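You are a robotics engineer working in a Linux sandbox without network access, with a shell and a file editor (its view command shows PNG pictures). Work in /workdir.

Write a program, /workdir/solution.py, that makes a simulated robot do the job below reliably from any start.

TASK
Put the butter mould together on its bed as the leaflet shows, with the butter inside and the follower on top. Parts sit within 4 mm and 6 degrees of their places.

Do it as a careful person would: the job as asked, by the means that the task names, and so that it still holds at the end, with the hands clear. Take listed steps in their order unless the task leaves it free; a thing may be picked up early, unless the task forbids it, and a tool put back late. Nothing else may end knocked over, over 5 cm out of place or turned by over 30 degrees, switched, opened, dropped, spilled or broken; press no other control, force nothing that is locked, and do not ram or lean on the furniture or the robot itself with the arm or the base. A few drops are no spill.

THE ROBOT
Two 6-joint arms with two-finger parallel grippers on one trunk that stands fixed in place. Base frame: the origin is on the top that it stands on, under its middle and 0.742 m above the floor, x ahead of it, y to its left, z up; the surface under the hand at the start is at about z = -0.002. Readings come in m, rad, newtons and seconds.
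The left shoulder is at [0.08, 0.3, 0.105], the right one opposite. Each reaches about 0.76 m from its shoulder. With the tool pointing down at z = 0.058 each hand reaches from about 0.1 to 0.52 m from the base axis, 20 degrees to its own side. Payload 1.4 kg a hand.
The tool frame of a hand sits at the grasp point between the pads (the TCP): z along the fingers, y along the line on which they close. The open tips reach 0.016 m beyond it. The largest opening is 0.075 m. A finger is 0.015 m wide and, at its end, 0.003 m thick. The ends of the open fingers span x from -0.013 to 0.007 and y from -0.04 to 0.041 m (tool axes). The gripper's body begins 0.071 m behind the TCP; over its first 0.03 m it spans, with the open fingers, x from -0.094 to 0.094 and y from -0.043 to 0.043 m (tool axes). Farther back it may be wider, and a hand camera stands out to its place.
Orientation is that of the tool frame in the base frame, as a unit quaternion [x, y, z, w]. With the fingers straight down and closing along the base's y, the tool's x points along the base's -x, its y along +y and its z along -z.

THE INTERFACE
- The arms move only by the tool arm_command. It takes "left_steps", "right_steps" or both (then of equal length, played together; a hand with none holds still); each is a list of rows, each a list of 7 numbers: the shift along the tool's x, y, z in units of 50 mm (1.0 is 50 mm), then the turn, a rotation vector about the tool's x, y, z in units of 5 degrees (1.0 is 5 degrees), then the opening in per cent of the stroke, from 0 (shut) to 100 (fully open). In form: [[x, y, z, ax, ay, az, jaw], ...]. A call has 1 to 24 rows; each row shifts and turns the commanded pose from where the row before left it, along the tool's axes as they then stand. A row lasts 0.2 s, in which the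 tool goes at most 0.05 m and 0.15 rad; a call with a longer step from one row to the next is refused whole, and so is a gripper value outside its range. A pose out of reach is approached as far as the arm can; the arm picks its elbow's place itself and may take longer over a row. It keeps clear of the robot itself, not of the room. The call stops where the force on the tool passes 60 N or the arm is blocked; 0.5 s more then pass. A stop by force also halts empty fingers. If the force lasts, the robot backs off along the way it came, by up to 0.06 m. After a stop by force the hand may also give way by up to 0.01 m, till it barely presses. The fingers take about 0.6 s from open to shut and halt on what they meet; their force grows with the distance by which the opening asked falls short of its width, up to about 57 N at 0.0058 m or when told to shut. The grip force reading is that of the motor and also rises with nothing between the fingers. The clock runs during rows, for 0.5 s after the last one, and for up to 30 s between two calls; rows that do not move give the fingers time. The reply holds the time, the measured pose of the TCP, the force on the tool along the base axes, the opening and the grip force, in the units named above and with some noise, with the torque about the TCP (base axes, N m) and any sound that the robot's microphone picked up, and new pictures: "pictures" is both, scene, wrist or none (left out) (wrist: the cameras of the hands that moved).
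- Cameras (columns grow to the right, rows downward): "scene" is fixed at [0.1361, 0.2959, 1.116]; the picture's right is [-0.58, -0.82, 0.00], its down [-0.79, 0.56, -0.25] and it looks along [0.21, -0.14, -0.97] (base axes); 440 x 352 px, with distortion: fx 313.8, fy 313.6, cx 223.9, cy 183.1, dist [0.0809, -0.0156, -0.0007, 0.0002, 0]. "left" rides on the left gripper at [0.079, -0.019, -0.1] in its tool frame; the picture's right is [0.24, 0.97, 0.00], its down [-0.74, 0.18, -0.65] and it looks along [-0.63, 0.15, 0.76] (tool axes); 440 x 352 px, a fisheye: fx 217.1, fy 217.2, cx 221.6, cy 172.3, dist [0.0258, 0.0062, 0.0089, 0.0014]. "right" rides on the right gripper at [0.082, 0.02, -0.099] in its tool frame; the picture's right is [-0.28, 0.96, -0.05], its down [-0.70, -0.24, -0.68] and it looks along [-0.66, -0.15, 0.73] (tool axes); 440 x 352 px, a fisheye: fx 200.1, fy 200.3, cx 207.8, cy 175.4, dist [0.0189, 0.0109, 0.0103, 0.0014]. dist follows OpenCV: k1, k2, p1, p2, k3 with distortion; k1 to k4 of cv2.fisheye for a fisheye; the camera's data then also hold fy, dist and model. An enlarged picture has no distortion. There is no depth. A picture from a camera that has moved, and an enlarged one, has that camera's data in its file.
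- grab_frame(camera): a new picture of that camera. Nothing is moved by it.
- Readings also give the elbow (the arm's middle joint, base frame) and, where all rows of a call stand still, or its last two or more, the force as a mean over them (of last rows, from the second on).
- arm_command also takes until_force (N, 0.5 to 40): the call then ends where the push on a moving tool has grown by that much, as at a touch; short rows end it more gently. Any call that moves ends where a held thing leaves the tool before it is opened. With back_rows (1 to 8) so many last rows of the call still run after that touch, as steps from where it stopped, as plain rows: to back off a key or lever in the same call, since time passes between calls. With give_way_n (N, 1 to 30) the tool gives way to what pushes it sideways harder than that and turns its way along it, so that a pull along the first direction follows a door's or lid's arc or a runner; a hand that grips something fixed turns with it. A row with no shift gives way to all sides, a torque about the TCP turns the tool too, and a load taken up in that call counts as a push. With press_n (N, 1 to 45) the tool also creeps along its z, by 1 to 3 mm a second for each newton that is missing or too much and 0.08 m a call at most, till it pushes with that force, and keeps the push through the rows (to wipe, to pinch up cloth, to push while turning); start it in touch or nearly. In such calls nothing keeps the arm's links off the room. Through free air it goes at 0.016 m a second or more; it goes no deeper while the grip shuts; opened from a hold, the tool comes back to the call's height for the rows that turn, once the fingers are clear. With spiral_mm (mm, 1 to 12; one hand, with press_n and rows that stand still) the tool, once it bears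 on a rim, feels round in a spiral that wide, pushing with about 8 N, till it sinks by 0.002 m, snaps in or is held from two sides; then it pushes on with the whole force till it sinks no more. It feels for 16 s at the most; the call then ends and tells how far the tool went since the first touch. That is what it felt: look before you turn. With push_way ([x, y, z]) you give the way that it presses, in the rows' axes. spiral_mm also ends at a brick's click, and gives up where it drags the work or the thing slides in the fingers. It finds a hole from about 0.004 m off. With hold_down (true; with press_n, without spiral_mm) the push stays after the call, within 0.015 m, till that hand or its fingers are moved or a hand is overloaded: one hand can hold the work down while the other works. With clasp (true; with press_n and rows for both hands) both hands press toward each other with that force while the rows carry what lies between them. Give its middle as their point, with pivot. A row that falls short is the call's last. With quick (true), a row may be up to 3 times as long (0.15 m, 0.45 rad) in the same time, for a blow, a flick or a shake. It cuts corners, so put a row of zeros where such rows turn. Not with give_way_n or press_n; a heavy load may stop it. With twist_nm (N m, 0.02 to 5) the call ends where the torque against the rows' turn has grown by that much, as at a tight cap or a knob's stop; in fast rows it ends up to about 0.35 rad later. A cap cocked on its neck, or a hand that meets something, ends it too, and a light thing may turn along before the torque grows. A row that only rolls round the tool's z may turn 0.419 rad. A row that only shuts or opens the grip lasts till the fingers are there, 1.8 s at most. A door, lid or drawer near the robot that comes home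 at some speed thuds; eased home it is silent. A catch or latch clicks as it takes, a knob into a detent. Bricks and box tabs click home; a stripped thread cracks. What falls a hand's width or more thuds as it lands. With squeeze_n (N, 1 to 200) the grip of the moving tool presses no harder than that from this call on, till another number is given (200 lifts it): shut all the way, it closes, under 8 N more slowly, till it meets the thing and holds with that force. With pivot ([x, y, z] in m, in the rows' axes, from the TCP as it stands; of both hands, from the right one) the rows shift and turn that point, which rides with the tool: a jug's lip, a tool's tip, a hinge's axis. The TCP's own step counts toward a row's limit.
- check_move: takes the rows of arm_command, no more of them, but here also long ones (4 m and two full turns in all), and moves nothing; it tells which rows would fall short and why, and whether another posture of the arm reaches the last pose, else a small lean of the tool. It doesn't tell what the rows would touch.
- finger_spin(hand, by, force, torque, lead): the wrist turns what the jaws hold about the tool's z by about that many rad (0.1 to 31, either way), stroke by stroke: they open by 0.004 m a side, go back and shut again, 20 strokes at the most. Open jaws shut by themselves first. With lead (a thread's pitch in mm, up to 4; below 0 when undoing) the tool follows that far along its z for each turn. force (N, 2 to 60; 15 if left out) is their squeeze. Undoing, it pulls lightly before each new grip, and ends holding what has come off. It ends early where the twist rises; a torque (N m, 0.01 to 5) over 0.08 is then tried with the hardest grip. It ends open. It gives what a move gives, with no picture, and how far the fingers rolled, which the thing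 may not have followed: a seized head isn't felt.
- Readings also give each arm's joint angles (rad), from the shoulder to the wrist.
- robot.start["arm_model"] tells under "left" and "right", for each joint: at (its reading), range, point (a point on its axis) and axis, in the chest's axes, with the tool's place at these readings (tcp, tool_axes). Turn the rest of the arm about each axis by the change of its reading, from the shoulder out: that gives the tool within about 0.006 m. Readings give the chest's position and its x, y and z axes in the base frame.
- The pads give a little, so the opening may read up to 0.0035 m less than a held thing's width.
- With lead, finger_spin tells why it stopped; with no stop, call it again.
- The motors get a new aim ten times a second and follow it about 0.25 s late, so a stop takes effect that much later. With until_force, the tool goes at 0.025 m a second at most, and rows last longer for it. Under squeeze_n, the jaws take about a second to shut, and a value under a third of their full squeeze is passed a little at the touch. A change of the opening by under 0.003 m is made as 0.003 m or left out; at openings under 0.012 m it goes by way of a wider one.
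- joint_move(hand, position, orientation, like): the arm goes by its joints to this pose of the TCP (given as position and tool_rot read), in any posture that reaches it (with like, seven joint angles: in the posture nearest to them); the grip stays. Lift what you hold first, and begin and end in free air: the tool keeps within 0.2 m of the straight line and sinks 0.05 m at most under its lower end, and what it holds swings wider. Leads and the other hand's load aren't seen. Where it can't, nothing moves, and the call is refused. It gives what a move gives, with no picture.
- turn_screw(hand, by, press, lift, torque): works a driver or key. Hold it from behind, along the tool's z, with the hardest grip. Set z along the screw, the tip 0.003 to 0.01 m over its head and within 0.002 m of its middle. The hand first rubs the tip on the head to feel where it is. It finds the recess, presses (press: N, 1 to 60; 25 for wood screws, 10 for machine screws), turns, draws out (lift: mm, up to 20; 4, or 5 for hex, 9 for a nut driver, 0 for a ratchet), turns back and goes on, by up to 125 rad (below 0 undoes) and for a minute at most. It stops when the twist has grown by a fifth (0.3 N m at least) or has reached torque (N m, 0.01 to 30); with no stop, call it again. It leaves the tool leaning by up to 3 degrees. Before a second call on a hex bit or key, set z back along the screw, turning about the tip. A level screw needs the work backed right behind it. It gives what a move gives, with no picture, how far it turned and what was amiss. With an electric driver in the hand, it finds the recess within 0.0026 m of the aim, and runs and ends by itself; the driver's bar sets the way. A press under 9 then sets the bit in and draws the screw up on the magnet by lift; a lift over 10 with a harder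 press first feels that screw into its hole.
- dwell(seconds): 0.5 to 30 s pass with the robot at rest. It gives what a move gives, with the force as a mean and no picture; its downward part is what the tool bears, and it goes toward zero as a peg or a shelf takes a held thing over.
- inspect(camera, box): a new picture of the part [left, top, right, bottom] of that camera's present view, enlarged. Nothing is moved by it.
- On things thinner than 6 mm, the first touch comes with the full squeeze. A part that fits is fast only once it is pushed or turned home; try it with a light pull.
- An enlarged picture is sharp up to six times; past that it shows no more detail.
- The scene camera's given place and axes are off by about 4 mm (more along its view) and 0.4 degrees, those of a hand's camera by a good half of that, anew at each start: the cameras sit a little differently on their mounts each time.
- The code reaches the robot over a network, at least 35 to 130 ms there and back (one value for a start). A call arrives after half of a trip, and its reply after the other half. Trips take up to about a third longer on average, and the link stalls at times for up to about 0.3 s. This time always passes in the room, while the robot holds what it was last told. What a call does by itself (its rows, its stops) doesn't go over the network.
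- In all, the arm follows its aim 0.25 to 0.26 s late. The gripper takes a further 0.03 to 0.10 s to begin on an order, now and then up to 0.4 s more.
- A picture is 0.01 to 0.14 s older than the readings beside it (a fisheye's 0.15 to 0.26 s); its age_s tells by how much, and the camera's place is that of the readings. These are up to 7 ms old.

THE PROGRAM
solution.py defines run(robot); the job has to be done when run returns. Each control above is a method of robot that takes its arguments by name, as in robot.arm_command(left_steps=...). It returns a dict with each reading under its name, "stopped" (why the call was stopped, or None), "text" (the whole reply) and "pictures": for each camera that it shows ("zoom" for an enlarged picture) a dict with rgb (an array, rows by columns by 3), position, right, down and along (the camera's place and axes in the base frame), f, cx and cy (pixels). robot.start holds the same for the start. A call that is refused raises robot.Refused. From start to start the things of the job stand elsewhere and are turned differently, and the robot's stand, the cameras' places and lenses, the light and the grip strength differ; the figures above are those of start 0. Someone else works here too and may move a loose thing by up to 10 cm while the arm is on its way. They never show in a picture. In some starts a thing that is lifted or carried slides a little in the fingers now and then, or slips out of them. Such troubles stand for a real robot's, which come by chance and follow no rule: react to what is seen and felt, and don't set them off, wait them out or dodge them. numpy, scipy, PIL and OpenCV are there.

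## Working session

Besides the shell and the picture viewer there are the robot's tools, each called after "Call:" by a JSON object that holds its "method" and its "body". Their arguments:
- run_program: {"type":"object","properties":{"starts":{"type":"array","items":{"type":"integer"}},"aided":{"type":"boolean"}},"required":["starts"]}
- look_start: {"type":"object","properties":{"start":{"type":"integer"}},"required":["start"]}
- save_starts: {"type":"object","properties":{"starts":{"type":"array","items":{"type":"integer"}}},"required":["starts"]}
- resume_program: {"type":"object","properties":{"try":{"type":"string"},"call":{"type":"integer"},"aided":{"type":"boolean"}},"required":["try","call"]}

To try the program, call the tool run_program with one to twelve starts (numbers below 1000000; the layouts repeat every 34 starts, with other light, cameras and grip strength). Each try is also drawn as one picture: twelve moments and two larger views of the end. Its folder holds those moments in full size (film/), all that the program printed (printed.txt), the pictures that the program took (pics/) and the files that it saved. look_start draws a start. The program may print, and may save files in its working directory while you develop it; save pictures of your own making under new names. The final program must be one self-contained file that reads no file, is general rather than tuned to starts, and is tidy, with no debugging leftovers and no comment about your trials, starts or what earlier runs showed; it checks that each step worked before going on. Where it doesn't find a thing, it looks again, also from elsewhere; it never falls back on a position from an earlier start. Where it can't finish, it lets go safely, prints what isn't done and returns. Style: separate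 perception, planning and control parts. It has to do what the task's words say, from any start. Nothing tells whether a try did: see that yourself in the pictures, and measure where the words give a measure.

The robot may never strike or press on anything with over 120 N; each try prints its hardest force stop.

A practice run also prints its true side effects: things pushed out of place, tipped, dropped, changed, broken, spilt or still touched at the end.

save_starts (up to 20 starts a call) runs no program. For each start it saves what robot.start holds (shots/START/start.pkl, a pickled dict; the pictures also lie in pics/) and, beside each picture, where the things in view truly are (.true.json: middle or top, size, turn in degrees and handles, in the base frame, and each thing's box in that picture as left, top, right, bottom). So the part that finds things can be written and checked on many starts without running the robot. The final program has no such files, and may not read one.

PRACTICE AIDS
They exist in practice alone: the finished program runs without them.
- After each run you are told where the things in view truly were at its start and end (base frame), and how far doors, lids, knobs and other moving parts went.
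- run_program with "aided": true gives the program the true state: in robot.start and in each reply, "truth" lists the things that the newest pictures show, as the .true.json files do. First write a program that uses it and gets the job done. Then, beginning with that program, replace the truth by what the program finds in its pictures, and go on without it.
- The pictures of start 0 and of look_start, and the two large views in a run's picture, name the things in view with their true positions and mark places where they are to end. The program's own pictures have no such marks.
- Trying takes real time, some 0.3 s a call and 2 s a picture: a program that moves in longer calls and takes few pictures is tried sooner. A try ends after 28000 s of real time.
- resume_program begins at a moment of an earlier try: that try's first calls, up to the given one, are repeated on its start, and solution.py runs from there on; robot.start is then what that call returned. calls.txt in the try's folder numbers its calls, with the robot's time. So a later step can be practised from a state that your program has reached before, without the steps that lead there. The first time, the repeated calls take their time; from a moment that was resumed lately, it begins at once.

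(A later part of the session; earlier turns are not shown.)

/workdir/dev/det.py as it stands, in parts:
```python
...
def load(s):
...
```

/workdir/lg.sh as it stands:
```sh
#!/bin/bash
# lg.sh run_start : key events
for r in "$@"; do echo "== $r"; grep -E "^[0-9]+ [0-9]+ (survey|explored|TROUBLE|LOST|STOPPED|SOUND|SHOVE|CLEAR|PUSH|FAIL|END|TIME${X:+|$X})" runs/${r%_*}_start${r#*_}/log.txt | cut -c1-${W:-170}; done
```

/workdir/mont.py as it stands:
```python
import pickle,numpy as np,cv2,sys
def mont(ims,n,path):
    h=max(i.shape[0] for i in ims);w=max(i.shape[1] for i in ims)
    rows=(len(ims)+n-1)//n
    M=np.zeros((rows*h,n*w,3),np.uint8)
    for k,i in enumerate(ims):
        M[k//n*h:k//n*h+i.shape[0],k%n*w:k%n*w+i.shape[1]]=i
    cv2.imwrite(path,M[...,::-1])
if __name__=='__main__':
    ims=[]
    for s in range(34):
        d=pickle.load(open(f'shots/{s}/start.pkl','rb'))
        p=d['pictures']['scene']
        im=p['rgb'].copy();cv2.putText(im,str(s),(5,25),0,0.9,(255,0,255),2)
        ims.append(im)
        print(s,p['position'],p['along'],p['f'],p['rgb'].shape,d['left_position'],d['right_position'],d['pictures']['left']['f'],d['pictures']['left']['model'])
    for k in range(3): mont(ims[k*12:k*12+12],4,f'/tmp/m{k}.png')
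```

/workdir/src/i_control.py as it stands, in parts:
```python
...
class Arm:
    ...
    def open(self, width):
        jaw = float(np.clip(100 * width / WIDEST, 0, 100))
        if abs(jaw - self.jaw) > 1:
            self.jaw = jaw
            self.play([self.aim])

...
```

```bash
cd /workdir && W=130 X="LEG|placed" ./lg.sh 018_342 | head -50;  W=130 X="LEG|placed" ./lg.sh 018_343 | head -50
```

```text
== 018_342
43 162 survey [pin pin] 1.06
72 232 explored [pin]
101 279 explored [pin]
133 321 explored [pin]
155 350 explored [pin]
155 350 LEG side right 1.14 <31.5 0.0 53.3 173.9 0.0 -46.6> <383.3 -184.1 1.9 -0.2 0.6 173.5> <424.5 96.2 11.8 -0.0 -0.0 -176.8>
180 384 STOPPED stopped in row 13 (right hand): the held thing left the tool; the commanded pose is now the measured one
180 384 TROUBLE stopped in row 13 (right hand): the held thing left the tool; the commanded pose is now the measured one
182 386 LOST side <447.0 68.5 105.6 8.4 20.1 -178.1>
208 410 explored [side]
234 434 explored [side]
262 455 explored [side]
262 455 LEG side right 1.53 <31.5 0.0 53.3 173.9 0.0 -46.6> <377.0 -237.1 2.5 -0.2 0.2 173.5> <424.5 96.2 11.8 -0.0 -0.0 -176.8>
316 527 placed side False [-4.35 2.48 28.62] 13.32
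346 570 placed side False [2.37 4.15 28.31] 12.83
347 574 TROUBLE the side does not go in
384 623 placed side True [0.43 -2.08 0.23] 0.41
419 654 explored [side]
445 676 explored [side]
471 702 explored [side]
471 702 LEG side left 1.39 <-3.7 0.0 54.0 0.0 160.0 0.0> <167.7 200.7 -3.2 0.1 0.1 -119.7> <428.8 18.4 11.8 0.0 0.0 3.2>
524 776 placed side True [-0.30 -0.23 0.82] 0.13
530 782 LEG side left 1.00 <-3.7 0.0 54.0 0.0 160.0 0.0> <199.4 -129.2 -3.2 -0.1 0.2 -90.2> <428.8 18.4 11.8 0.0 0.0 3.2>
578 837 placed side True [0.57 -0.68 0.19] 0.55
583 844 LEG side left 1.00 <-3.7 0.0 54.0 0.0 160.0 0.0> <140.0 -161.0 -3.5 -0.3 -0.1 -45.5> <428.8 18.4 11.8 0.0 0.0 3.2>
628 890 placed side True [-0.15 0.01 -0.30] 0.11
633 895 LEG side left 1.02 <-3.7 0.0 54.0 0.0 160.0 0.0> <200.1 -160.0 -3.4 -0.1 -0.1 -90.0> <428.8 18.4 11.8 0.0 0.0 3.2>
684 955 placed side True [-0.25 -0.09 1.31] 0.15
689 961 LEG side left 1.00 <-3.7 0.0 54.0 0.0 160.0 0.0> <139.8 -160.0 -3.5 -0.4 -0.1 -44.5> <428.8 18.4 11.8 0.0 0.0 3.2>
710 985 STOPPED stopped in row 4 (left hand): the held thing left the tool; the commanded pose is now the measured one
710 985 TROUBLE stopped in row 4 (left hand): the held thing left the tool; the commanded pose is now the measured one
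711 986 LOST side <147.1 -165.7 81.3 -4.0 -2.1 -57.7>
732 1005 explored [side]
748 1023 explored [side]
777 1046 explored [side]
777 1046 LEG side left 0.99 <-3.7 0.0 54.0 0.0 160.0 0.0> <137.0 -158.7 -3.2 -0.7 0.4 -45.2> <428.8 18.4 11.8 0.0 0.0 3.2>
837 1116 placed side True [0.51 -0.74 0.37] 0.28
873 1145 explored [side]
902 1165 explored [side]
932 1187 explored [side]
964 1209 explored [side]
991 1231 explored [side]
1022 1254 explored []
1022 1254 PUSH side -0.16 left 0.50
1029 1263 TROUBLE the side is not where it was
1042 1275 LOST side <431.9 100.7 11.7 -0.1 -3.0 178.7>
1068 1295 explored []
1068 1296 LEG side left 4.21 <-29.0 0.0 54.5 0.0 170.0 0.0> <510.8 428.4 -3.1 0.1 -0.1 3.4> <320.0 290.0 -3.1 -0.0 -0.0 -90.0>
1075 1306 TROUBLE the side is not where it was
== 018_343
43 143 survey [pin] 1.05
75 186 explored []
75 186 LEG side left 0.04 <-0.4 0.0 54.2 179.3 0.0 15.7> <462.6 99.3 0.0 0.3 -0.0 -97.8> <241.7 146.7 9.4 -0.0 -0.0 -104.5>
139 274 placed side False [0.58 2.22 8.42] 1.05
171 312 placed side False [0.60 1.63 8.35] 1.45
172 314 TROUBLE the side does not go in
211 356 placed side False [0.92 3.72 8.53] 1.55
245 393 placed side False [0.60 0.49 9.80] 1.78
246 395 TROUBLE the side does not go in
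274 427 placed side True [0.93 0.40 1.97] 0.20
279 432 LEG side left 0.45 <1.0 0.0 54.2 180.0 0.0 0.0> <109.3 -130.7 -4.2 0.2 -0.5 -165.0> <316.9 127.2 9.4 0.0 0.0 75.5>
311 464 placed side True [0.67 0.23 0.69] 0.32
316 469 LEG side left 0.45 <1.0 0.0 54.2 180.0 0.0 0.0> <109.6 -130.2 -4.3 0.1 -0.5 -165.4> <316.9 127.2 9.4 0.0 0.0 75.5>
363 526 placed side True [0.52 -0.68 0.62] 0.64
369 532 LEG side left 0.73 <1.0 0.0 54.2 180.0 0.0 0.0> <169.1 259.4 -4.9 -0.1 0.1 -104.4> <316.9 127.2 9.4 0.0 0.0 75.5>
420 601 placed side True [0.06 1.24 0.58] 0.33
426 607 LEG side left 0.39 <1.0 0.0 54.2 180.0 0.0 0.0> <198.9 290.5 -5.2 -0.1 0.1 75.0> <316.9 127.2 9.4 0.0 0.0 75.5>
479 666 placed side True [0.22 0.82 0.44] 0.26
485 673 LEG side left 0.39 <1.0 0.0 54.2 180.0 0.0 0.0> <199.4 290.5 -5.0 0.1 -0.0 75.1> <316.9 127.2 9.4 0.0 0.0 75.5>
537 732 placed side True [0.01 0.77 0.43] 0.48
543 738 LEG side left 0.39 <1.0 0.0 54.2 180.0 0.0 0.0> <199.2 290.2 -5.1 0.2 0.0 75.3> <316.9 127.2 9.4 0.0 0.0 75.5>
588 789 placed side True [0.27 0.54 1.39] 0.48
594 795 LEG side left 0.39 <1.0 0.0 54.2 180.0 0.0 0.0> <199.8 290.2 -5.1 0.0 0.1 75.0> <316.9 127.2 9.4 0.0 0.0 75.5>
645 851 placed side True [-0.76 -0.77 0.15] 0.27
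651 858 LEG side left 0.39 <1.0 0.0 54.2 180.0 0.0 0.0> <200.7 288.8 -5.0 0.0 0.1 74.8> <316.9 127.2 9.4 0.0 0.0 75.5>
694 913 placed side True [-0.39 -0.51 0.04] 0.23
700 919 LEG side left 0.65 <1.0 0.0 54.2 180.0 0.0 0.0> <169.5 260.4 -5.0 0.0 0.0 -105.1> <316.9 127.2 9.4 0.0 0.0 75.5>
745 966 placed side True [0.09 0.18 0.60] 0.19
751 972 LEG side left 0.48 <1.0 0.0 54.2 180.0 0.0 0.0> <170.2 260.0 -4.9 -0.1 0.1 -104.9> <316.9 127.2 9.4 0.0 0.0 75.5>
798 1016 placed side True [0.37 -1.14 0.26] 0.54
804 1022 LEG side left 0.80 <1.0 0.0 54.2 180.0 0.0 0.0> <168.7 259.8 -5.1 0.0 0.2 -105.5> <316.9 127.2 9.4 0.0 0.0 75.5>
847 1062 placed side True [0.82 0.74 0.17] 0.22
853 1068 LEG side left 0.45 <1.0 0.0 54.2 180.0 0.0 0.0> <170.8 258.7 -5.1 -0.0 0.2 -104.9> <316.9 127.2 9.4 0.0 0.0 75.5>
898 1110 placed side True [0.24 -0.37 0.94] 0.28
904 1116 LEG side left 0.60 <1.0 0.0 54.2 180.0 0.0 0.0> <169.6 259.8 -5.1 0.0 0.2 -105.2> <316.9 127.2 9.4 0.0 0.0 75.5>
945 1156 placed side True [0.21 -1.39 0.95] 0.42
951 1162 LEG side left 0.81 <-1.8 0.0 54.0 177.3 0.0 31.3> <168.8 260.0 -5.1 0.0 0.1 -105.1> <242.6 146.5 9.4 -0.0 -0.0 -104.5>
1000 1209 placed side True [0.79 0.70 0.80] 0.22
1006 1215 LEG side left 0.45 <1.0 0.0 54.2 180.0 0.0 0.0> <170.5 259.1 -5.0 -0.1 0.2 -105.0> <316.9 127.2 9.4 0.0 0.0 75.5>
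1048 1256 placed side True [0.71 0.76 1.62] 0.44
1054 1263 LEG side left 0.45 <1.0 0.0 54.2 180.0 0.0 0.0> <170.7 259.0 -5.0 0.0 0.2 -104.8> <316.9 127.2 9.4 0.0 0.0 75.5>
1099 1306 placed side True [-0.82 -0.29 0.62] 0.32
1105 1312 LEG side left 0.50 <1.0 0.0 54.2 180.0 0.0 0.0> <170.0 260.7 -5.1 -0.0 0.2 -105.1> <316.9 127.2 9.4 0.0 0.0 75.5>
1146 1354 placed side True [0.24 -0.74 0.56] 0.25
1152 1360 LEG side left 0.71 <1.0 0.0 54.2 180.0 0.0 0.0> <169.1 259.6 -5.0 0.0 0.2 -105.1> <316.9 127.2 9.4 0.0 0.0 75.5>
1197 1406 placed side True [0.96 -0.03 0.17] 0.29
1203 1412 LEG side left 0.42 <1.0 0.0 54.2 180.0 0.0 0.0> <169.7 228.9 -5.1 0.1 0.2 -105.5> <316.9 127.2 9.4 0.0 0.0 75.5>
1249 1466 placed side True [0.51 -0.37 1.15] 0.88
1255 1473 LEG side left 0.53 <1.0 0.0 54.2 180.0 0.0 0.0> <170.1 259.9 -4.9 -0.0 0.1 -104.6> <316.9 127.2 9.4 0.0 0.0 75.5>
```

```bash
cd /workdir && sed -n '/^75 186 LEG/,/^172 /p' runs/018_start343/log.txt | grep -v -E "marks|lookout|travel" | cut -c1-175 | tail -62
```

```text
75 186 LEG side left 0.04 <-0.4 0.0 54.2 179.3 0.0 15.7> <462.6 99.3 0.0 0.3 -0.0 -97.8> <241.7 146.7 9.4 -0.0 -0.0 -104.5>
82 202 look side  4 0.57 972 0.86 0.94 all 0.56 body [0.00 -0.14 0.13 -0.12 -0.17 -0.02] hand [-1.33 -0.77 0.77 -0.05 -0.35 -0.09]
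82 203 face [371.13 248.50 340.32 228.30]
86 207 glide [-0.13 1.22 -0.48 0.10 0.26 0.02] [1.23 -1.55 6.14 -0.37 -0.58 -0.01] [-0.30 -0.70 -0.30]
90 212 look side  4 0.53 944 0.82 0.91 all 0.57 body [0.01 0.01 0.02 0.07 0.03 0.05] hand [-0.04 -0.08 0.44 -0.05 -0.03 -0.01]
90 214 face [314.99 185.93 283.32 170.22]
95 218 glide [-0.62 0.41 0.58 -0.20 -0.07 -0.06] [-1.69 0.14 -2.37 0.25 0.31 -0.10] [0.00 -0.10 -0.20]
97 220 shut 16.50 54.40
99 223 glide [-0.07 0.11 2.91 -0.17 0.03 -0.02] [2.73 -1.19 8.00 -0.58 -0.92 -0.01] [0.10 0.10 -3.10]
103 225 look side held 4 0.63 964 0.83 0.76 all 0.60 body [-0.23 0.04 0.16 -0.28 -0.03 -0.02] hand [-0.33 -0.02 0.42 -0.02 -0.14 -0.02]
103 226 face [400.76 268.03 345.64 228.00]
103 226 route side 0.02 8 1 [[0 44 0]]
103 226 BRING 0.02 <-0.1 0.2 53.5 -179.3 -0.1 -15.4> <241.7 146.7 9.4 -0.0 -0.0 -104.5>
109 239 look side held 4 0.63 774 0.81 0.76 all 0.61 body [-0.05 0.04 -0.04 -0.06 0.01 -0.04] hand [-0.37 -0.21 -0.10 -0.02 0.02 0.14]
110 240 glide [0.27 -0.69 0.25 0.18 0.16 -0.09] [0.00 0.00 0.00 0.00 0.00 0.00] [-0.20 -0.40 -0.60]
113 243 glide [-0.41 -0.03 0.27 0.07 -0.07 -0.08] [-2.92 1.74 1.15 0.32 -0.18 -0.29] [0.40 -1.00 -1.30]
117 248 look side held 4 0.68 744 0.49 0.76 all 0.63 body [0.12 -0.08 -0.05 -0.03 -0.08 0.04] hand [-0.06 0.07 0.14 -0.03 -0.02 -0.03]
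120 251 glide [-0.13 -0.23 -0.13 -0.04 0.10 0.25] [2.63 -1.56 1.44 -0.57 -0.55 0.03] [-0.90 -0.50 -1.90]
122 253 ease 1 1 [-0.12 -0.35 0.11 0.11 0.08 -0.31] [-1.22 1.45 -2.49 0.29 0.41 -0.09] [0.30 -0.90 -0.30]
124 255 ease 1 1 [0.27 -0.06 -0.15 0.30 0.07 0.28] [-1.25 2.69 -3.63 0.97 0.37 -0.24] [-0.80 -1.00 0.10]
126 257 ease 1 1 [0.52 0.22 -0.43 0.09 -0.12 0.24] [0.27 3.11 -3.97 1.13 0.36 0.25] [-0.10 -1.20 -1.70]
129 261 ease 1 1 [-1.30 0.78 -1.16 0.08 0.49 0.09] [-4.53 4.75 -8.00 1.29 1.50 0.62] [-1.00 1.60 1.20]
130 262 ease 1 2 [-0.47 -0.26 -4.26 0.36 1.04 -0.37] [-5.00 4.49 -8.00 1.50 1.50 0.25] [-3.40 1.00 6.80]
133 265 ease 2 2 [-0.35 0.19 -6.87 0.21 0.53 -0.04] [-5.35 5.57 -8.00 1.50 1.50 -0.49] [-1.20 2.20 8.50]
134 269 wiggle [-0.85 0.99 -6.97 0.86 0.45 0.07] [-0.70 -0.90 7.50]
139 274 look side held 4 0.68 942 0.41 0.76 all 0.63 body [-0.56 0.28 -0.22 0.34 0.67 0.17] hand [-0.11 -0.09 -0.04 -0.06 -0.10 0.03]
139 274 face [411.97 297.64 377.19 283.58]
139 274 placed side False [0.58 2.22 8.42] 1.05
140 276 glide [-1.26 0.96 1.16 0.31 0.85 0.11] [0.00 0.00 0.00 0.00 0.00 0.00] [-1.00 0.00 -2.70]
144 280 look side held 4 0.67 923 0.79 0.76 all 0.62 body [-0.07 0.01 -0.08 0.04 0.05 -0.01] hand [-0.93 -0.54 0.25 0.04 -0.02 -0.21]
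145 282 glide [0.42 -0.12 -0.31 -0.36 -0.85 -0.07] [0.00 0.00 0.00 0.00 0.00 0.00] [1.40 -0.70 -0.10]
146 283 glide [0.57 -0.64 -0.45 0.19 -0.04 -0.12] [0.00 0.00 0.00 0.00 0.00 0.00] [0.90 0.80 -1.50]
150 287 look side held 4 0.68 746 0.49 0.76 all 0.63 body [-0.03 -0.05 0.25 -0.12 0.04 -0.02] hand [0.01 -0.21 -0.04 0.06 -0.02 0.06]
151 288 glide [0.36 -0.11 -0.52 -0.10 0.21 0.09] [0.00 0.00 0.00 0.00 0.00 0.00] [-0.70 0.90 -2.10]
153 290 ease 1 1 [-0.33 0.07 0.14 0.07 0.32 -0.01] [0.27 -0.23 -1.36 0.01 0.43 0.06] [-1.80 0.20 1.50]
155 293 ease 1 1 [-0.75 0.46 0.16 -0.08 0.19 -0.11] [0.82 2.93 -3.10 0.96 0.24 0.07] [-1.00 -1.30 -0.50]
158 295 ease 1 1 [0.14 0.34 0.11 -0.10 0.17 0.04] [1.19 3.81 -4.78 1.44 0.52 0.69] [-0.60 -0.30 0.80]
161 299 ease 1 1 [-2.28 0.31 -1.31 0.41 1.43 -0.22] [-6.00 6.00 -8.00 1.50 1.50 0.51] [-2.20 -0.30 3.20]
162 300 ease 1 2 [-1.53 -0.05 -4.35 0.44 1.46 -0.29] [-6.00 5.95 -8.00 1.50 1.50 0.22] [-0.90 2.00 8.30]
165 304 ease 2 2 [-1.09 -0.20 -6.79 0.30 1.22 -0.27] [-6.00 4.95 -8.00 1.50 1.50 -0.64] [-1.70 3.00 9.60]
166 307 wiggle [0.01 1.20 -7.09 0.66 0.99 0.33] [0.40 1.60 8.30]
171 311 look side held 4 0.68 940 0.42 0.75 all 0.63 body [-0.35 0.14 -0.26 0.19 0.44 -0.03] hand [-0.82 -0.35 0.13 -0.06 -0.07 -0.14]
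171 312 face [397.63 291.32 362.34 275.70]
171 312 placed side False [0.60 1.63 8.35] 1.45
172 314 glide [-0.41 2.17 0.98 0.43 0.84 0.30] [0.00 0.00 0.00 0.00 0.00 0.00] [-0.20 0.00 -2.20]
```

```bash
cd /workdir && cat dev/look.py dev/lib.py; python - <<'E'
import json
T=json.load(open('runs/018_start343/truth.json'))
for n,t in T:
    if 125<n<145 and t:
        print(n,[(x['name'][:9],x.get('middle'),x.get('turn') or x.get('turned')) for x in (t if isinstance(t,list) else sum(t.values(),[])) if 'side' in x['name']][:2])
print(T[5][1] if isinstance(T[5][1],list) else T[5][1].keys())
E
```

```text
# usage: look.py run_dir n1 n2 ...   (re-measures saved looks, draws overlays)
exec(open('/workdir/dev/lib.py').read())
VERB+=os.environ.get('V','').split();ims=[]
for n in sys.argv[1:]:
    if '_' in n: RUN=n;continue
    S,b,limb,doubt,P=restore(min(glob.glob('runs/%s_start%s/look_*'%tuple(RUN.split('_'))),key=lambda f:abs(int(f[-8:-4])-int(n))))
    t=time.time();ok=S.measure(b,limb,doubt,P) if not os.environ.get('RAW') else 0;print(n,ok,'%.1fs'%(time.time()-t),fmt(inverse(S.bed.local)@b.world))
    row=[draw(p,[b]+[m for m in S.marks() if m is not b],S.bodies,1,text=n) for p in P]
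    ims+=row+[row[0]*0]*(4-len(row))
mont(ims,4,'/tmp/a.png')
import sys,glob,pickle,json,time,os
sys.path.insert(0,'/workdir')
for f in sorted(glob.glob('/workdir/src/*.py'))+['/workdir/dev/harness.py']: exec(compile(open(f).read(),f,'exec'))
from mont import mont
VERB+=os.environ.get('V','').split()
def draw(pic,bodies,others=(),k=2,gain=1.3,text=None):
    o=Outline(pic,bodies,others,2.0)
    im=cv2.resize(np.clip(pic.rgb*gain,0,255).astype(np.uint8),None,fx=k,fy=k,interpolation=cv2.INTER_CUBIC)
    cols=[(0,255,0),(0,255,255),(255,0,255),(255,255,255),(80,140,255),(255,0,0)]
    for p,i in zip(o.pixels,o.owner):
        x,y=np.rint((p+0.5)*k-0.5).astype(int); im[y,x]=cols[i%6]
        if k>1: im[y,x+1]=cols[i%6]
    if text: cv2.putText(im,text,(4,16),0,0.5,(255,255,0),1)
    return im
def saved(run,n,tag='look'): return restore(min(glob.glob('/workdir/runs/%s_start%s/%s_*'%(*run.split('_'),tag)),key=lambda f:abs(int(f[-8:-4])-int(n))))
def crop(p,b,others,k=3,size=420,text=None):
    im=np.pad(draw(p,[b],others,k),((size,size),(size,size),(0,0)));u=np.clip(np.int32(p.project(b.centre)*k),0,p.size*k)+size//2;im=im[u[1]:u[1]+size,u[0]:u[0]+size].copy()
    if text: cv2.putText(im,text,(4,16),0,0.5,(255,255,0),1)
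    return im
126 [('long moul', None, None), ('long moul', None, None)]
127 [('long moul', None, None), ('long moul', None, None)]
128 [('long moul', None, None), ('long moul', None, None)]
129 [('long moul', None, None), ('long moul', None, None)]
130 [('long moul', None, None), ('long moul', None, None)]
131 [('long moul', None, None), ('long moul', None, None)]
132 [('long moul', None, None), ('long moul', None, None)]
133 [('long moul', None, None), ('long moul', None, None)]
134 [('long moul', None, None), ('long moul', None, None)]
135 [('long moul', None, None), ('long moul', None, None)]
136 [('long moul', None, None), ('long moul', None, None)]
137 [('long moul', None, None), ('long moul', None, None)]
138 [('long moul', None, None), ('long moul', None, None)]
139 [('long moul', None, None), ('long moul', None, None)]
140 [('long moul', None, None), ('long moul', None, None)]
141 [('long moul', None, None), ('long moul', None, None)]
142 [('long moul', None, None), ('long moul', None, None)]
143 [('long moul', None, None), ('long moul', None, None)]
144 [('long moul', None, None), ('long moul', None, None)]
[{'name': 'long mould side', 'centre': [0.465, 0.093, 0.032], 'size': [0.221, 0.017, 0.07], 'yaw': -98.0, 'tilt': 0, 'foot_top_z': [-0.002, 0.067]}, {'name': 'short mould end', 'centre': [0.409, 0.159, 0.028], 'size': [0.072, 0.013, 0.061], 'yaw': -98.0, 'tilt': 0, 'foot_top_z': [-0.002, 0.059]}, {'name': 'tie bar', 'centre': [0.395, -0.252, 0.005], 'size': [0.027, 0.147, 0.025], 'yaw': -83.0, 'tilt': 0, 'foot_top_z': [-0.008, 0.018]}, {'name': 'brass pin', 'centre': [0.397, -0.158, -0.001], 'size': [0.019, 0.019, 0.063], 'yaw': 79.0, 'tilt': 82, 'foot_top_z': [-0.016, 0.015]}, {'name': 'long mould side', 'centre': [0.518, 0.086, 0.032], 'size': [0.221, 0.017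, 0.07], 'yaw': -98.0, 'tilt': 0, 'foot_top_z': [-0.002, 0.067]}, {'name': 'short mould end', 'centre': [0.393, 0.044, 0.028], 'size': [0.072, 0.013, 0.061], 'yaw': 82.0, 'tilt': 0, 'foot_top_z': [-0.002, 0.059]}, {'name': 'tie bar', 'centre': [0.422, -0.079, 0.005], 'size': [0.027, 0.147, 0.025], 'yaw': 75.0, 'tilt': 0, 'foot_top_z': [-0.008, 0.018]}, {'name': 'brass pin', 'centre': [0.249, -0.069, -0.001], 'size': [0.019, 0.019, 0.063], 'yaw': 73.0, 'tilt': 82, 'foot_top_z': [-0.016, 0.015]}, {'name': 'butter pat', 'centre': [0.448, 0.305, 0.024], 'size': [0.103, 0.056, 0.048], 'yaw': -100.0, 'tilt': 0, 'foot_top_z': [0.0, 0.048]}, {'name': 'knobbed follower', 'centre': [0.308, 0.368, 0.02], 'size': [0.106, 0.059, 0.056], 'yaw': -72.0, 'tilt': 0, 'foot_top_z': [-0.008, 0.048]}, {'name': 'marble slab', 'centre': [0.427, 0.369, -0.004], 'size': [0.13, 0.087, 0.008], 'yaw': -100.0, 'tilt': 0, 'foot_top_z': [-0.008, 0.0]}, {'name': 'pin holder', 'centre': [0.123, -0.028, 0.015], 'size': [0.095, 0.046, 0.034], 'yaw': -104.0, 'tilt': 90, 'foot_top_z': [-0.008, 0.039]}]
```

```bash
cd /workdir && export OMP_NUM_THREADS=1 OPENBLAS_NUM_THREADS=1; cat > dev/tr.py <<'E'
# tr.py 018_343 side 120 140 : truth track (changes only)
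import json,sys
r,k,a,b=sys.argv[1:5];T=json.load(open('/workdir/runs/%s_start%s/truth.json'%tuple(r.split('_'))));last=None
for n,t in T:
    if int(a)<=n<=int(b) and t:
        o=[(*[round(v*1000) for v in x['centre']],round(x['yaw']),x['tilt']) for x in t if k in x['name']]
        if o!=last: print(n,o)
        last=o
E
python dev/tr.py 018_343 side 116 140; python dev/look.py 018_343 117 139
```

```text
116 [(240, 140, 58, -105, 12), (518, 86, 32, -98, 0)]
118 [(239, 141, 57, -105, 12), (518, 86, 32, -98, 0)]
119 [(239, 141, 58, -104, 12), (518, 86, 32, -98, 0)]
120 [(240, 139, 58, -105, 12), (518, 86, 32, -98, 0)]
121 [(242, 139, 54, -104, 13), (518, 86, 32, -98, 0)]
122 [(240, 140, 51, -104, 12), (518, 86, 32, -98, 0)]
123 [(241, 142, 53, -104, 12), (518, 86, 32, -98, 0)]
124 [(241, 143, 52, -105, 12), (518, 86, 32, -98, 0)]
125 [(240, 143, 49, -105, 12), (518, 86, 32, -98, 0)]
126 [(241, 143, 49, -105, 12), (518, 86, 32, -98, 0)]
127 [(239, 143, 48, -105, 12), (518, 86, 32, -98, 0)]
128 [(238, 143, 48, -105, 12), (518, 86, 32, -98, 0)]
129 [(238, 143, 48, -104, 13), (518, 86, 32, -98, 0)]
130 [(241, 142, 49, -104, 7), (518, 86, 32, -98, 0)]
131 [(245, 140, 50, -104, 1), (518, 86, 32, -98, 0)]
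134 [(246, 140, 50, -104, 1), (518, 86, 32, -98, 0)]
140 [(249, 137, 72, -104, 1), (518, 86, 32, -98, 0)]
117 True 0.7s <3.1 -35.8 8.3 11.9 -1.6 0.2>
139 True 0.7s <0.6 -36.4 0.0 1.0 -0.1 0.3>
```

View /tmp/a.png

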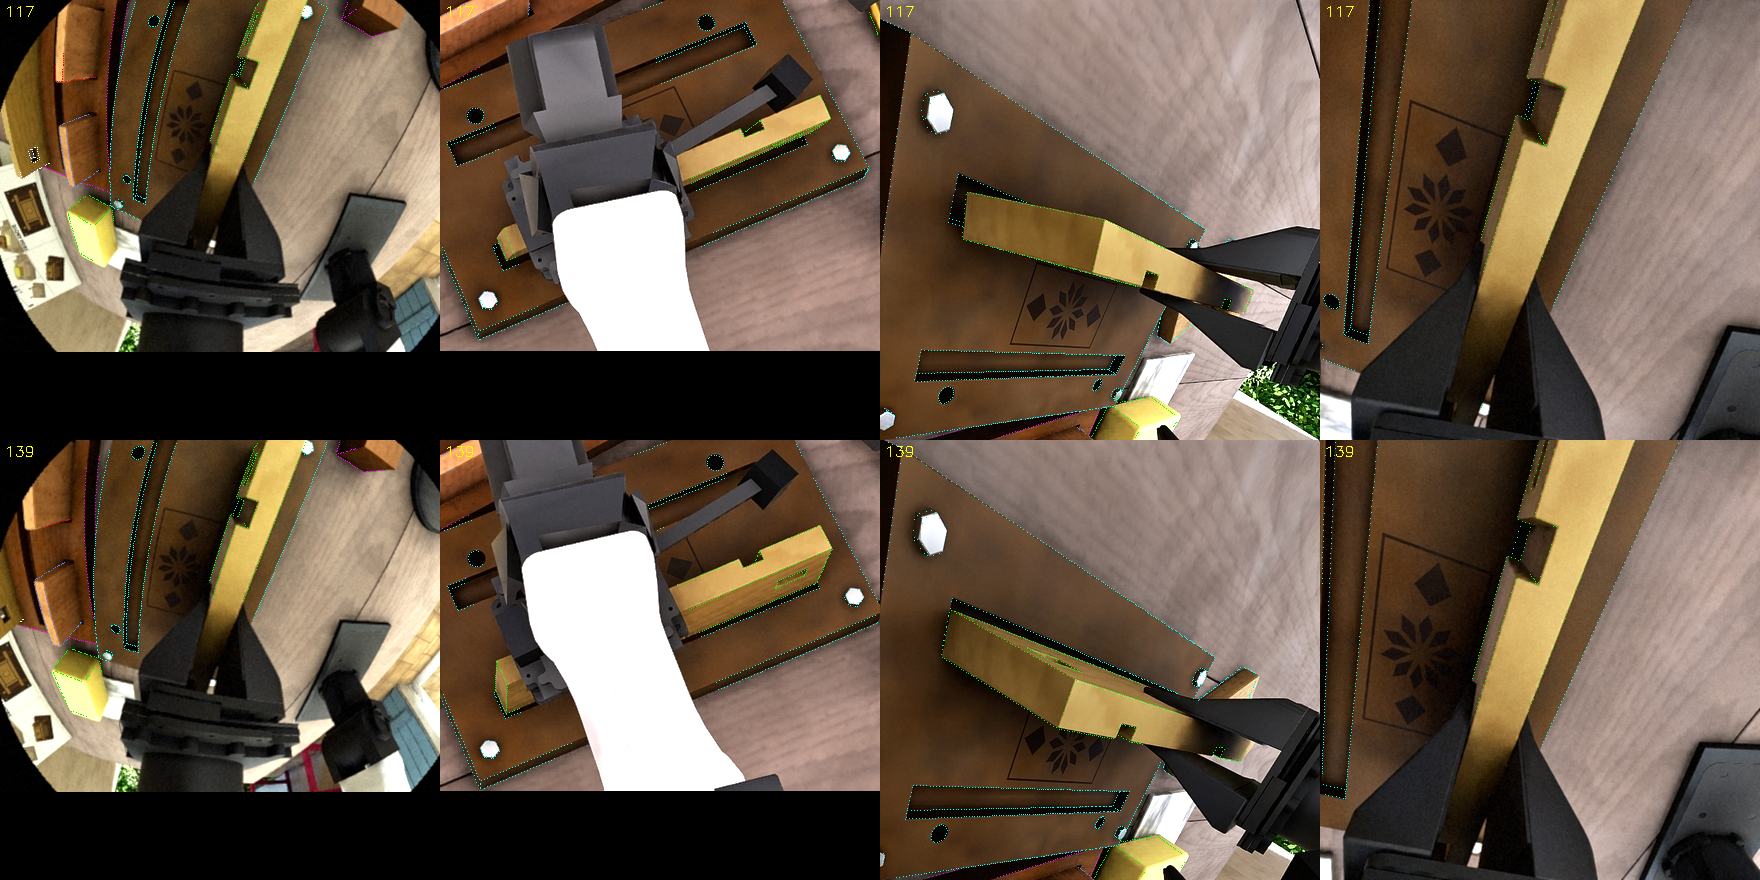

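```bash
cd /workdir && grep -E "wiggle|placed.*False" runs/01[78]_start*/log.txt | grep -v start343 | cut -c6-150; sed -n '/ LEG /,/TROUBLE/p' runs/018_start344/log.txt | grep -E "ease|LEG" | head -8 | cut -c1-175; export OMP_NUM_THREADS=1;  python dev/tr.py 018_344 side 210 232
```

```text
017_start370/log.txt:961 1295 wiggle [2.71 3.87 8.40 1.47 -1.04 -0.39] [0.10 1.10 -1.90]
017_start370/log.txt:966 1301 placed butter False [2.26 2.39 7.80] 3.74
018_start341/log.txt:228 427 wiggle [0.39 -7.26 -7.25 -1.16 0.43 -0.77] [-0.60 -1.30 2.10]
018_start341/log.txt:233 432 placed side False [-7.77 -2.49 10.85] 1.16
018_start341/log.txt:456 716 wiggle [0.40 0.73 1.33 0.59 0.64 -0.22] [0.40 1.60 0.90]
018_start342/log.txt:311 522 wiggle [-1.97 -1.68 -10.01 -0.80 1.26 0.08] [-0.50 -1.30 9.10]
018_start342/log.txt:316 527 placed side False [-4.35 2.48 28.62] 13.32
018_start342/log.txt:341 565 wiggle [2.14 -0.93 -7.66 -0.76 -0.00 -0.32] [-4.20 -5.50 16.70]
018_start342/log.txt:346 570 placed side False [2.37 4.15 28.31] 12.83
018_start344/log.txt:221 417 wiggle [-3.50 -4.68 -6.67 -1.39 1.17 -0.43] [0.30 -0.10 4.80]
018_start344/log.txt:226 421 placed side False [-5.96 -1.46 9.20] 0.41
018_start344/log.txt:260 463 wiggle [-4.06 -5.59 -6.69 -2.14 1.52 -0.55] [-0.10 0.00 7.50]
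018_start344/log.txt:265 468 placed side False [-7.09 -2.37 8.68] 0.99
018_start344/log.txt:303 516 wiggle [0.31 -1.34 -6.72 -1.85 0.69 -0.76] [-5.20 -3.20 9.30]
018_start344/log.txt:308 522 placed side False [0.04 -2.16 8.77] 1.50
018_start344/log.txt:339 562 wiggle [-0.45 -0.95 0.65 -0.40 -0.12 -0.30] [-4.30 -2.10 5.00]
018_start345/log.txt:393 634 wiggle [-1.84 0.76 1.68 0.35 -0.10 -0.01] [-0.20 -1.20 -1.50]
165 346 LEG side left 0.49 <1.8 0.0 51.2 -0.0 -160.0 -0.0> <481.7 48.6 1.5 0.4 -0.5 -143.9> <317.3 224.1 10.4 -0.0 -0.0 -138.0>
209 399 ease 1 1 [0.09 -0.30 0.06 0.00 0.14 -0.05] [-1.81 0.90 -3.84 0.36 0.51 -0.07] [-0.50 0.10 -1.40]
211 402 ease 1 1 [-0.14 -0.14 -0.31 0.15 0.28 -0.13] [-3.95 -1.35 -4.65 0.18 0.92 -0.04] [0.50 1.30 -0.10]
213 404 ease 1 1 [-0.21 -0.27 -0.90 -0.15 0.32 -0.16] [-3.86 -1.91 -6.34 -0.38 1.50 -0.28] [0.60 1.00 0.70]
216 407 ease 1 1 [-2.74 1.49 -1.29 0.88 0.75 -0.01] [-6.00 5.17 -8.00 1.50 1.50 -0.25] [-0.70 -0.60 1.20]
217 409 ease 1 2 [-2.12 1.50 -4.13 0.93 0.85 0.02] [-6.00 6.00 -8.00 1.50 1.50 -0.22] [-3.60 -0.30 8.30]
220 413 ease 2 2 [-2.40 1.22 -6.77 1.23 1.22 0.20] [-6.00 6.00 -8.00 1.50 1.50 0.39] [-1.80 -1.00 7.90]
247 444 ease 1 1 [0.06 0.26 -0.10 -0.09 -0.12 -0.32] [1.06 -0.34 -1.00 -0.01 -0.08 -0.19] [-0.80 1.10 0.60]
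210 [(308, 228, 53, -138, 12), (503, 10, 34, -144, 0)]
211 [(306, 225, 52, -138, 13), (503, 10, 34, -144, 0)]
212 [(307, 225, 51, -138, 12), (503, 10, 34, -144, 0)]
213 [(307, 226, 50, -138, 12), (503, 10, 34, -144, 0)]
214 [(307, 226, 49, -138, 13), (503, 10, 34, -144, 0)]
216 [(307, 227, 49, -138, 13), (503, 10, 34, -144, 0)]
217 [(309, 224, 50, -138, 7), (503, 10, 34, -144, 0)]
218 [(312, 222, 51, -138, 2), (503, 10, 34, -144, 0)]
220 [(312, 222, 51, -138, 1), (503, 10, 34, -144, 0)]
221 [(313, 230, 51, -138, 0), (503, 10, 34, -144, 0)]
222 [(314, 229, 52, -138, 0), (503, 10, 34, -144, 0)]
227 [(315, 223, 71, -138, 0), (503, 10, 34, -144, 0)]
232 [(309, 227, 74, -138, 12), (503, 10, 34, -144, 0)]
```

```bash
cd /workdir && python dev/tr.py 018_342 side 165 420 | head -14; python dev/tr.py 018_342 side 700 715;  python dev/tr.py 018_346 "mould end" 425 445; grep -E "^(17[0-9]|18[0-2]|70[5-9]|71[01]) " runs/018_start342/log.txt | cut -c1-160; sed -n '178,182p' runs/018_start342/calls.txt | cut -c1-200
```

```text
165 [(378, -191, 37, 174, 0), (372, -244, 37, 174, 0)]
172 [(378, -191, 37, 173, 0), (372, -244, 37, 174, 0)]
174 [(371, -194, 60, 174, 3), (372, -244, 37, 173, 0)]
175 [(377, -190, 69, 174, 1), (372, -244, 37, 173, 0)]
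180 [(440, 103, 31, 178, 89), (372, -244, 37, 173, 0)]
181 [(440, 103, 31, 178, 90), (372, -244, 37, 173, 0)]
279 [(440, 103, 31, 178, 90), (372, -245, 37, 174, 0)]
281 [(440, 103, 31, 178, 90), (363, -247, 63, 174, 2)]
282 [(440, 103, 31, 178, 90), (368, -244, 71, 174, 1)]
287 [(440, 103, 31, 178, 90), (422, 84, 86, -177, 12)]
292 [(440, 102, 31, 178, 86), (419, 85, 77, -177, 11)]
293 [(440, 102, 31, 178, 86), (424, 90, 75, -177, 12)]
294 [(440, 103, 31, 178, 89), (423, 90, 75, -177, 13)]
295 [(440, 103, 31, 178, 89), (424, 90, 75, -177, 13)]
700 [(440, 103, 31, 178, 90), (133, -166, 31, -44, 0)]
703 [(440, 103, 31, 178, 90), (133, -166, 32, -44, 0)]
705 [(440, 103, 31, 178, 90), (133, -163, 61, -44, 1)]
706 [(440, 103, 31, 178, 90), (134, -166, 65, -44, 0)]
710 [(440, 103, 31, 178, 90), (130, -165, 31, -45, 0)]
425 [(357, 190, 47, -36, 0), (451, -9, 31, 42, 0)]
431 [(357, 190, 47, -36, 0), (452, -10, 31, 42, 0)]
433 [(357, 190, 47, -36, 0), (450, -11, 65, 42, 0)]
438 [(357, 190, 47, -36, 0), (160, 36, 32, -171, 34)]
439 [(357, 190, 47, -36, 0), (155, 56, 5, -155, 90)]
171 371 glide [-0.13 0.45 -0.49 -0.08 0.13 0.07] [-0.03 -0.65 -1.49 -0.08 0.13 0.07] [-0.70 0.10 0.40]
173 374 shut 16.80 54.40
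175 377 glide [0.73 -0.06 1.93 0.13 -0.83 -0.17] [6.00 3.04 8.00 0.91 -1.50 -0.14] [-0.40 0.00 -1.70]
179 380 marks hol:0.69/605 sid:0.59/574 end:0.65/319 end:0.71/285 bed:0.57/505 but:0.58/51 fol:0.41/39
179 380 look side held 4 0.59 1294 0.79 0.91 all 0.62 body [-0.68 1.34 0.05 0.21 0.08 -0.27] hand [0.68 1.26 -0.21 -0.09 0.11 -0.28]
179 380 face [498.89 357.19 422.50 303.48]
179 380 route side 0.62 8 1 [[1 40 1]]
179 380 BRING 0.62 <31.8 -0.1 52.2 173.7 -0.0 -46.2> <424.5 96.2 11.8 -0.0 -0.0 -176.8>
179 380 lookout left 0 0.48 [0.31 -0.33 1.41 1.24 0.67 1.69]
179 380 travel right [0.87 0.60 1.20 0.85 0.22 0.82]
180 384 STOPPED stopped in row 13 (right hand): the held thing left the tool; the commanded pose is now the measured one
180 384 TROUBLE stopped in row 13 (right hand): the held thing left the tool; the commanded pose is now the measured one
182 386 LOST side <447.0 68.5 105.6 8.4 20.1 -178.1>
182 386 lookout left 3228 0.24 [0.05 -0.31 1.82 1.25 0.33 0.83]
182 386 travel left [0.05 -0.31 1.82 1.25 0.33 0.83]
706 979 glide [0.35 0.08 1.58 -0.22 -0.10 -0.03] [0.55 -3.42 6.08 -1.20 -0.31 0.09] [1.00 0.10 -2.60]
709 981 marks bar:0.73/391 hol:0.74/300 end:0.56/110 bed:0.50/543 end:0.47/45 but:0.56/70 fol:0.31/4
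709 981 look side held 3 0.62 866 0.94 0.82 all 0.62 body [0.53 0.31 0.16 -0.06 0.03 -0.02] hand [0.12 -0.07 0.04 0.03 0.00 0.06]
709 982 face [360.65 230.62 307.51 194.37]
709 982 route side 0.29 170 2 [[0 40 143]]
709 982 BRING 0.29 <-3.9 -0.4 51.3 -0.1 160.0 0.2> <200.0 -160.0 -3.1 -0.0 -0.0 -90.0>
709 982 lookout right 0 0.09 [0.66 -0.34 1.00 0.83 0.43 -0.74]
709 982 travel left [-1.26 0.68 1.05 1.07 0.10 0.29]
710 985 STOPPED stopped in row 4 (left hand): the held thing left the tool; the commanded pose is now the measured one
710 985 TROUBLE stopped in row 4 (left hand): the held thing left the tool; the commanded pose is now the measured one
711 986 LOST side <147.1 -165.7 81.3 -4.0 -2.1 -57.7>
178 146.8 s inspect
179 146.9 s inspect
180 151.3 s arm_command
181 152.3 s arm_command
182 153.3 s arm_command
```

```bash
cd /workdir && python dev/tr.py 018_341 "pin holder" 0 700 | grep -v "\[\]" | uniq -f1 | head -20; grep -E "^(3[2-6][0-9]) " runs/018_start341/log.txt | grep -v -E "marks|ease|face" | cut -c1-150 | head -40
```

```text
0 [(216, 37, 13, -49, 0)]
319 [(167, 24, 13, -65, 0)]
320 [(112, 13, 13, -60, 0)]
325 [(84, 8, 13, -58, 0)]
326 [(83, 8, 13, -58, 0)]
324 553 look side held 4 0.42 698 0.86 0.98 all 0.45 body [9.10 0.38 -11.77 -0.32 -7.73 -0.43] hand [2.19 -7.01 -3.19 -0.12 0.39 0.14]
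324 553 follow block 0.06 413 [6.58 16.94 0.44 -0.02 0.88 -7.68]
330 563 glide [2.24 0.20 -0.80 -0.09 -0.13 -0.10] [6.00 2.92 4.00 1.32 -1.50 -0.45] [-0.10 0.70 -1.80]
334 569 glide [-0.63 -0.69 -0.35 -0.05 0.13 -0.40] [1.32 -1.56 0.26 -0.25 0.21 0.23] [-1.00 -1.00 -1.90]
338 572 look side held 4 0.48 886 0.86 0.98 all 0.51 body [-0.03 -0.23 -0.01 0.01 -0.16 0.20] hand [1.29 -0.27 -0.11 -0.28 0.09 0.03]
338 572 follow block 0.06 471 [1.10 -1.11 0.38 0.28 -0.18 -7.33]
344 581 glide [-0.73 -0.28 0.01 -0.01 -0.07 0.00] [-0.75 0.01 0.26 0.18 0.19 -0.08] [1.10 -0.20 -2.10]
351 589 look side held 4 0.47 901 0.84 0.98 all 0.51 body [-0.17 0.07 -0.07 0.13 -0.04 0.02] hand [0.26 -0.20 -0.26 -0.17 0.07 0.02]
351 589 follow block 0.11 473 [1.89 6.35 2.13 -0.10 3.08 -2.35]
351 590 placed side True [0.49 0.92 -0.32] 0.50
353 596 glide [5.39 -10.74 0.36 -0.79 0.07 0.16] [0.00 0.00 0.00 0.00 0.00 0.00] [0.70 0.50 0.40]
357 600 look side  4 0.50 1131 0.83 1.00 all 0.52 body [-0.34 -0.02 -0.17 0.31 0.04 0.00] hand [0.84 -1.74 -0.95 -0.03 0.16 -0.00]
357 601 follow block 0.09 492 [0.97 -7.08 -1.94 -1.70 -1.57 -6.91]
357 602 lookout left 3844 0.98 [-0.64 0.09 1.75 1.33 0.31 -1.07]
357 602 travel left [-0.64 0.09 1.75 1.33 0.31 -1.07]
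358 604 lookout right 87 0.56 [0.64 0.05 1.67 1.28 -0.41 -0.21]
358 604 travel right [0.64 0.05 1.67 1.28 -0.41 -0.21]
364 611 look block  4 0.02 606 -0.20 1.00 all 0.40 body [0.24 1.92 0.20 -0.20 0.16 -0.06] hand [0.49 0.09 0.15 -0.13 0.10 -0.05]
368 614 look block  4 0.04 652 -0.19 1.00 all 0.38 body [5.89 2.81 1.62 -0.06 0.79 -3.34] hand [-0.52 0.09 -0.62 -0.11 -0.04 0.23]
368 614 LOST block <219.2 35.7 13.2 -0.7 -1.3 130.7>
368 614 lookout left 3892 0.38 [-0.53 -0.32 1.99 1.22 0.43 -1.44]
368 614 travel left [-0.53 -0.32 1.99 1.22 0.43 -1.44]
369 617 lookout right 87 0.41 [0.64 0.05 1.67 1.28 -0.41 -0.21]
369 617 travel right [0.64 0.05 1.67 1.28 -0.41 -0.21]
```

View /workdir/runs/018_start341/film.png

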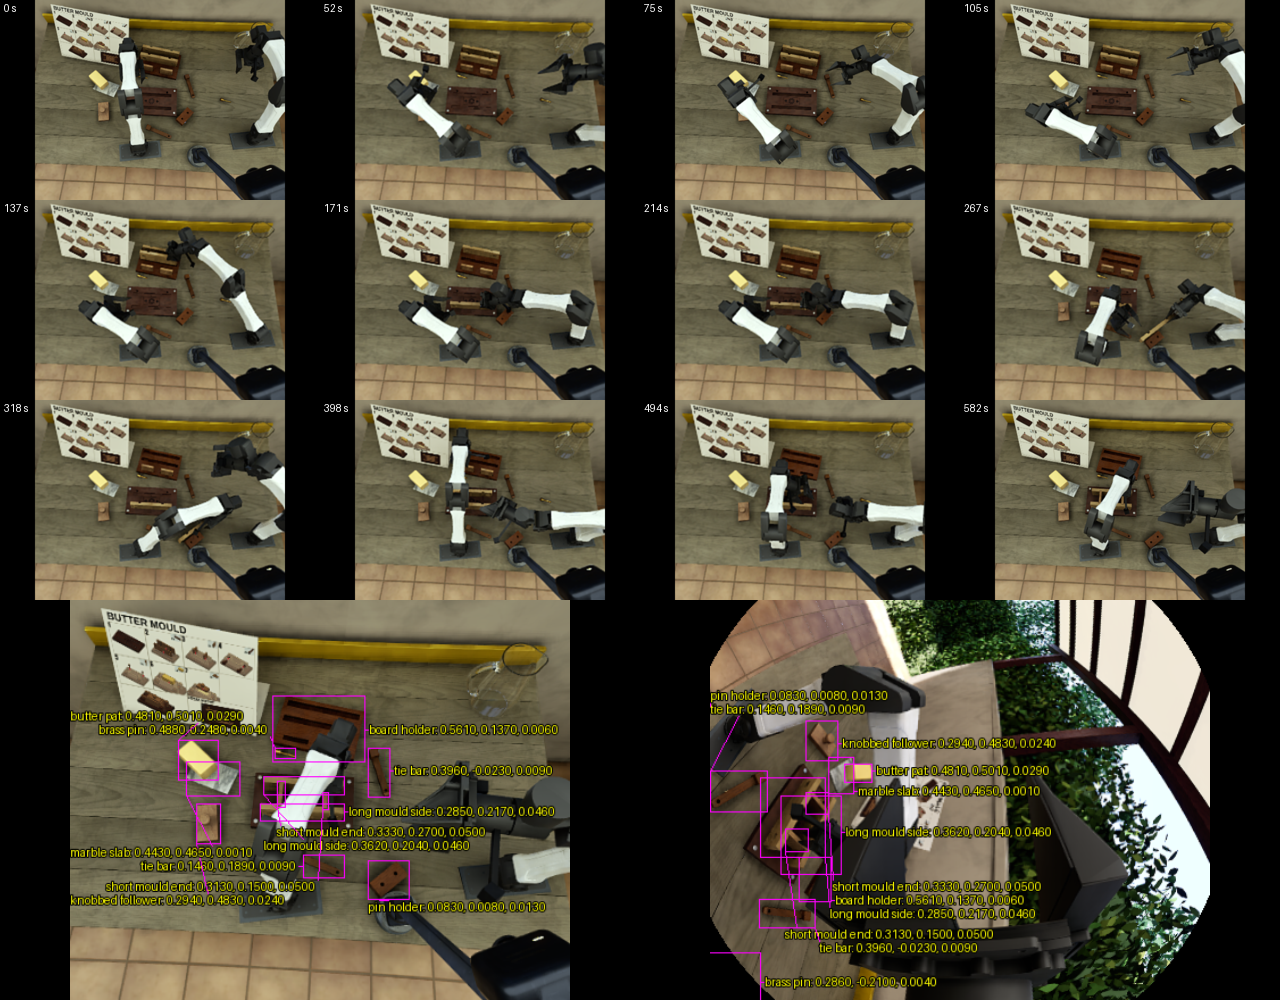

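```bash
cd /workdir && python dev/tr.py 018_341 "side" 305 327; grep -E "^(2[89][0-9]|3[01][0-9]|32[0-3]) " runs/018_start341/log.txt | grep -v -E "marks|ease|face" | cut -c1-170 | tail -22; sed -n '317,321p' runs/018_start341/calls.txt; ls runs/018_start341 | grep -v -E "look|ck_|survey"
```

```text
305 [(285, 217, 46, -99, 0), (622, 122, 37, -109, 0)]
307 [(285, 217, 46, -99, 0), (617, 116, 55, -110, 3)]
308 [(285, 217, 46, -99, 0), (627, 124, 65, -109, 1)]
309 [(285, 217, 46, -99, 0), (622, 122, 53, -109, 3)]
310 [(285, 217, 46, -99, 0), (624, 123, 61, -109, 2)]
312 [(285, 217, 46, -99, 0), (624, 123, 59, -109, 2)]
319 [(285, 217, 46, -99, 0), (216, -23, 70, -69, 21)]
320 [(285, 217, 46, -99, 0), (164, -17, 50, -61, 11)]
325 [(285, 217, 46, -99, 0), (132, -11, 66, -59, 2)]
326 [(285, 217, 46, -99, 0), (133, -10, 70, -59, 1)]
327 [(285, 217, 46, -99, 0), (136, -8, 72, -60, 1)]
283 495 look side  4 0.63 1142 0.85 0.95 all 0.59 body [-0.74 0.32 0.02 -0.02 0.10 0.05] hand [0.03 1.16 1.36 -0.32 -0.03 0.00]
283 495 follow pin 0.22 106 [-0.41 0.32 0.22 -0.33 -0.09 -0.06]
283 496 route side 6.97 542 2 [[1 77 452] [0 4 1]]
283 496 LEG side right 6.97 <65.5 0.0 53.8 155.9 0.0 -90.0> <625.1 119.9 2.5 -0.0 -0.4 -109.1> <110.0 20.0 -3.6 0.0 0.0 -60.0>
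283 496 lookout left 0 0.15 [0.85 -0.29 2.13 1.36 0.80 -0.46]
283 496 travel right [0.39 0.87 1.03 0.39 -0.70 -0.52]
289 504 look side  4 0.50 873 0.86 0.83 all 0.58 body [-0.18 0.27 -0.77 -0.22 0.08 -0.04] hand [-1.59 2.17 -1.33 -0.25 -0.15 -0.25]
293 508 glide [-0.50 0.11 -0.95 -0.04 0.02 0.20] [-1.49 2.42 8.00 0.22 -0.91 0.40] [-0.30 -0.80 0.10]
297 510 look side  4 0.53 787 0.93 0.83 all 0.59 body [0.25 0.04 -0.33 -0.18 -0.34 -0.36] hand [0.89 -0.95 -0.07 0.00 0.04 0.01]
303 516 glide [0.22 -0.68 1.93 -0.11 -0.13 -0.16] [-0.57 -0.68 -5.01 -0.17 0.65 -0.50] [0.70 0.80 0.40]
306 519 shut 16.80 57.10
312 528 glide [-0.33 -0.64 10.13 0.66 -1.33 -0.06] [4.23 4.76 8.00 1.50 -1.50 0.94] [0.10 -0.50 -1.90]
316 531 look side held 4 0.58 988 0.88 0.98 all 0.49 body [-0.06 -1.52 1.22 -0.03 -0.11 0.48] hand [-0.37 -2.18 0.68 0.38 -0.10 -0.04]
316 532 route side 3.59 542 2 [[1 38 453] [0 4 1]]
316 532 BRING 3.59 <65.3 -0.2 50.7 -155.4 0.0 90.3> <140.0 -10.0 -3.6 0.0 0.0 -60.0>
316 532 lookout left 899 0.95 [-0.40 -0.27 2.24 1.40 0.72 -0.79]
316 532 travel left [-0.40 -0.27 2.24 1.40 0.72 -0.79]
318 539 travel right [0.63 -0.22 2.37 0.80 -1.04 -1.35]
317 253.1 s arm_command
318 253.2 s grab_frame
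319 258.9 s arm_command
320 260.2 s arm_command
321 260.3 s grab_frame
calls.txt
film
film.png
log.txt
pics
printed.txt
solution.py
truth.json
```

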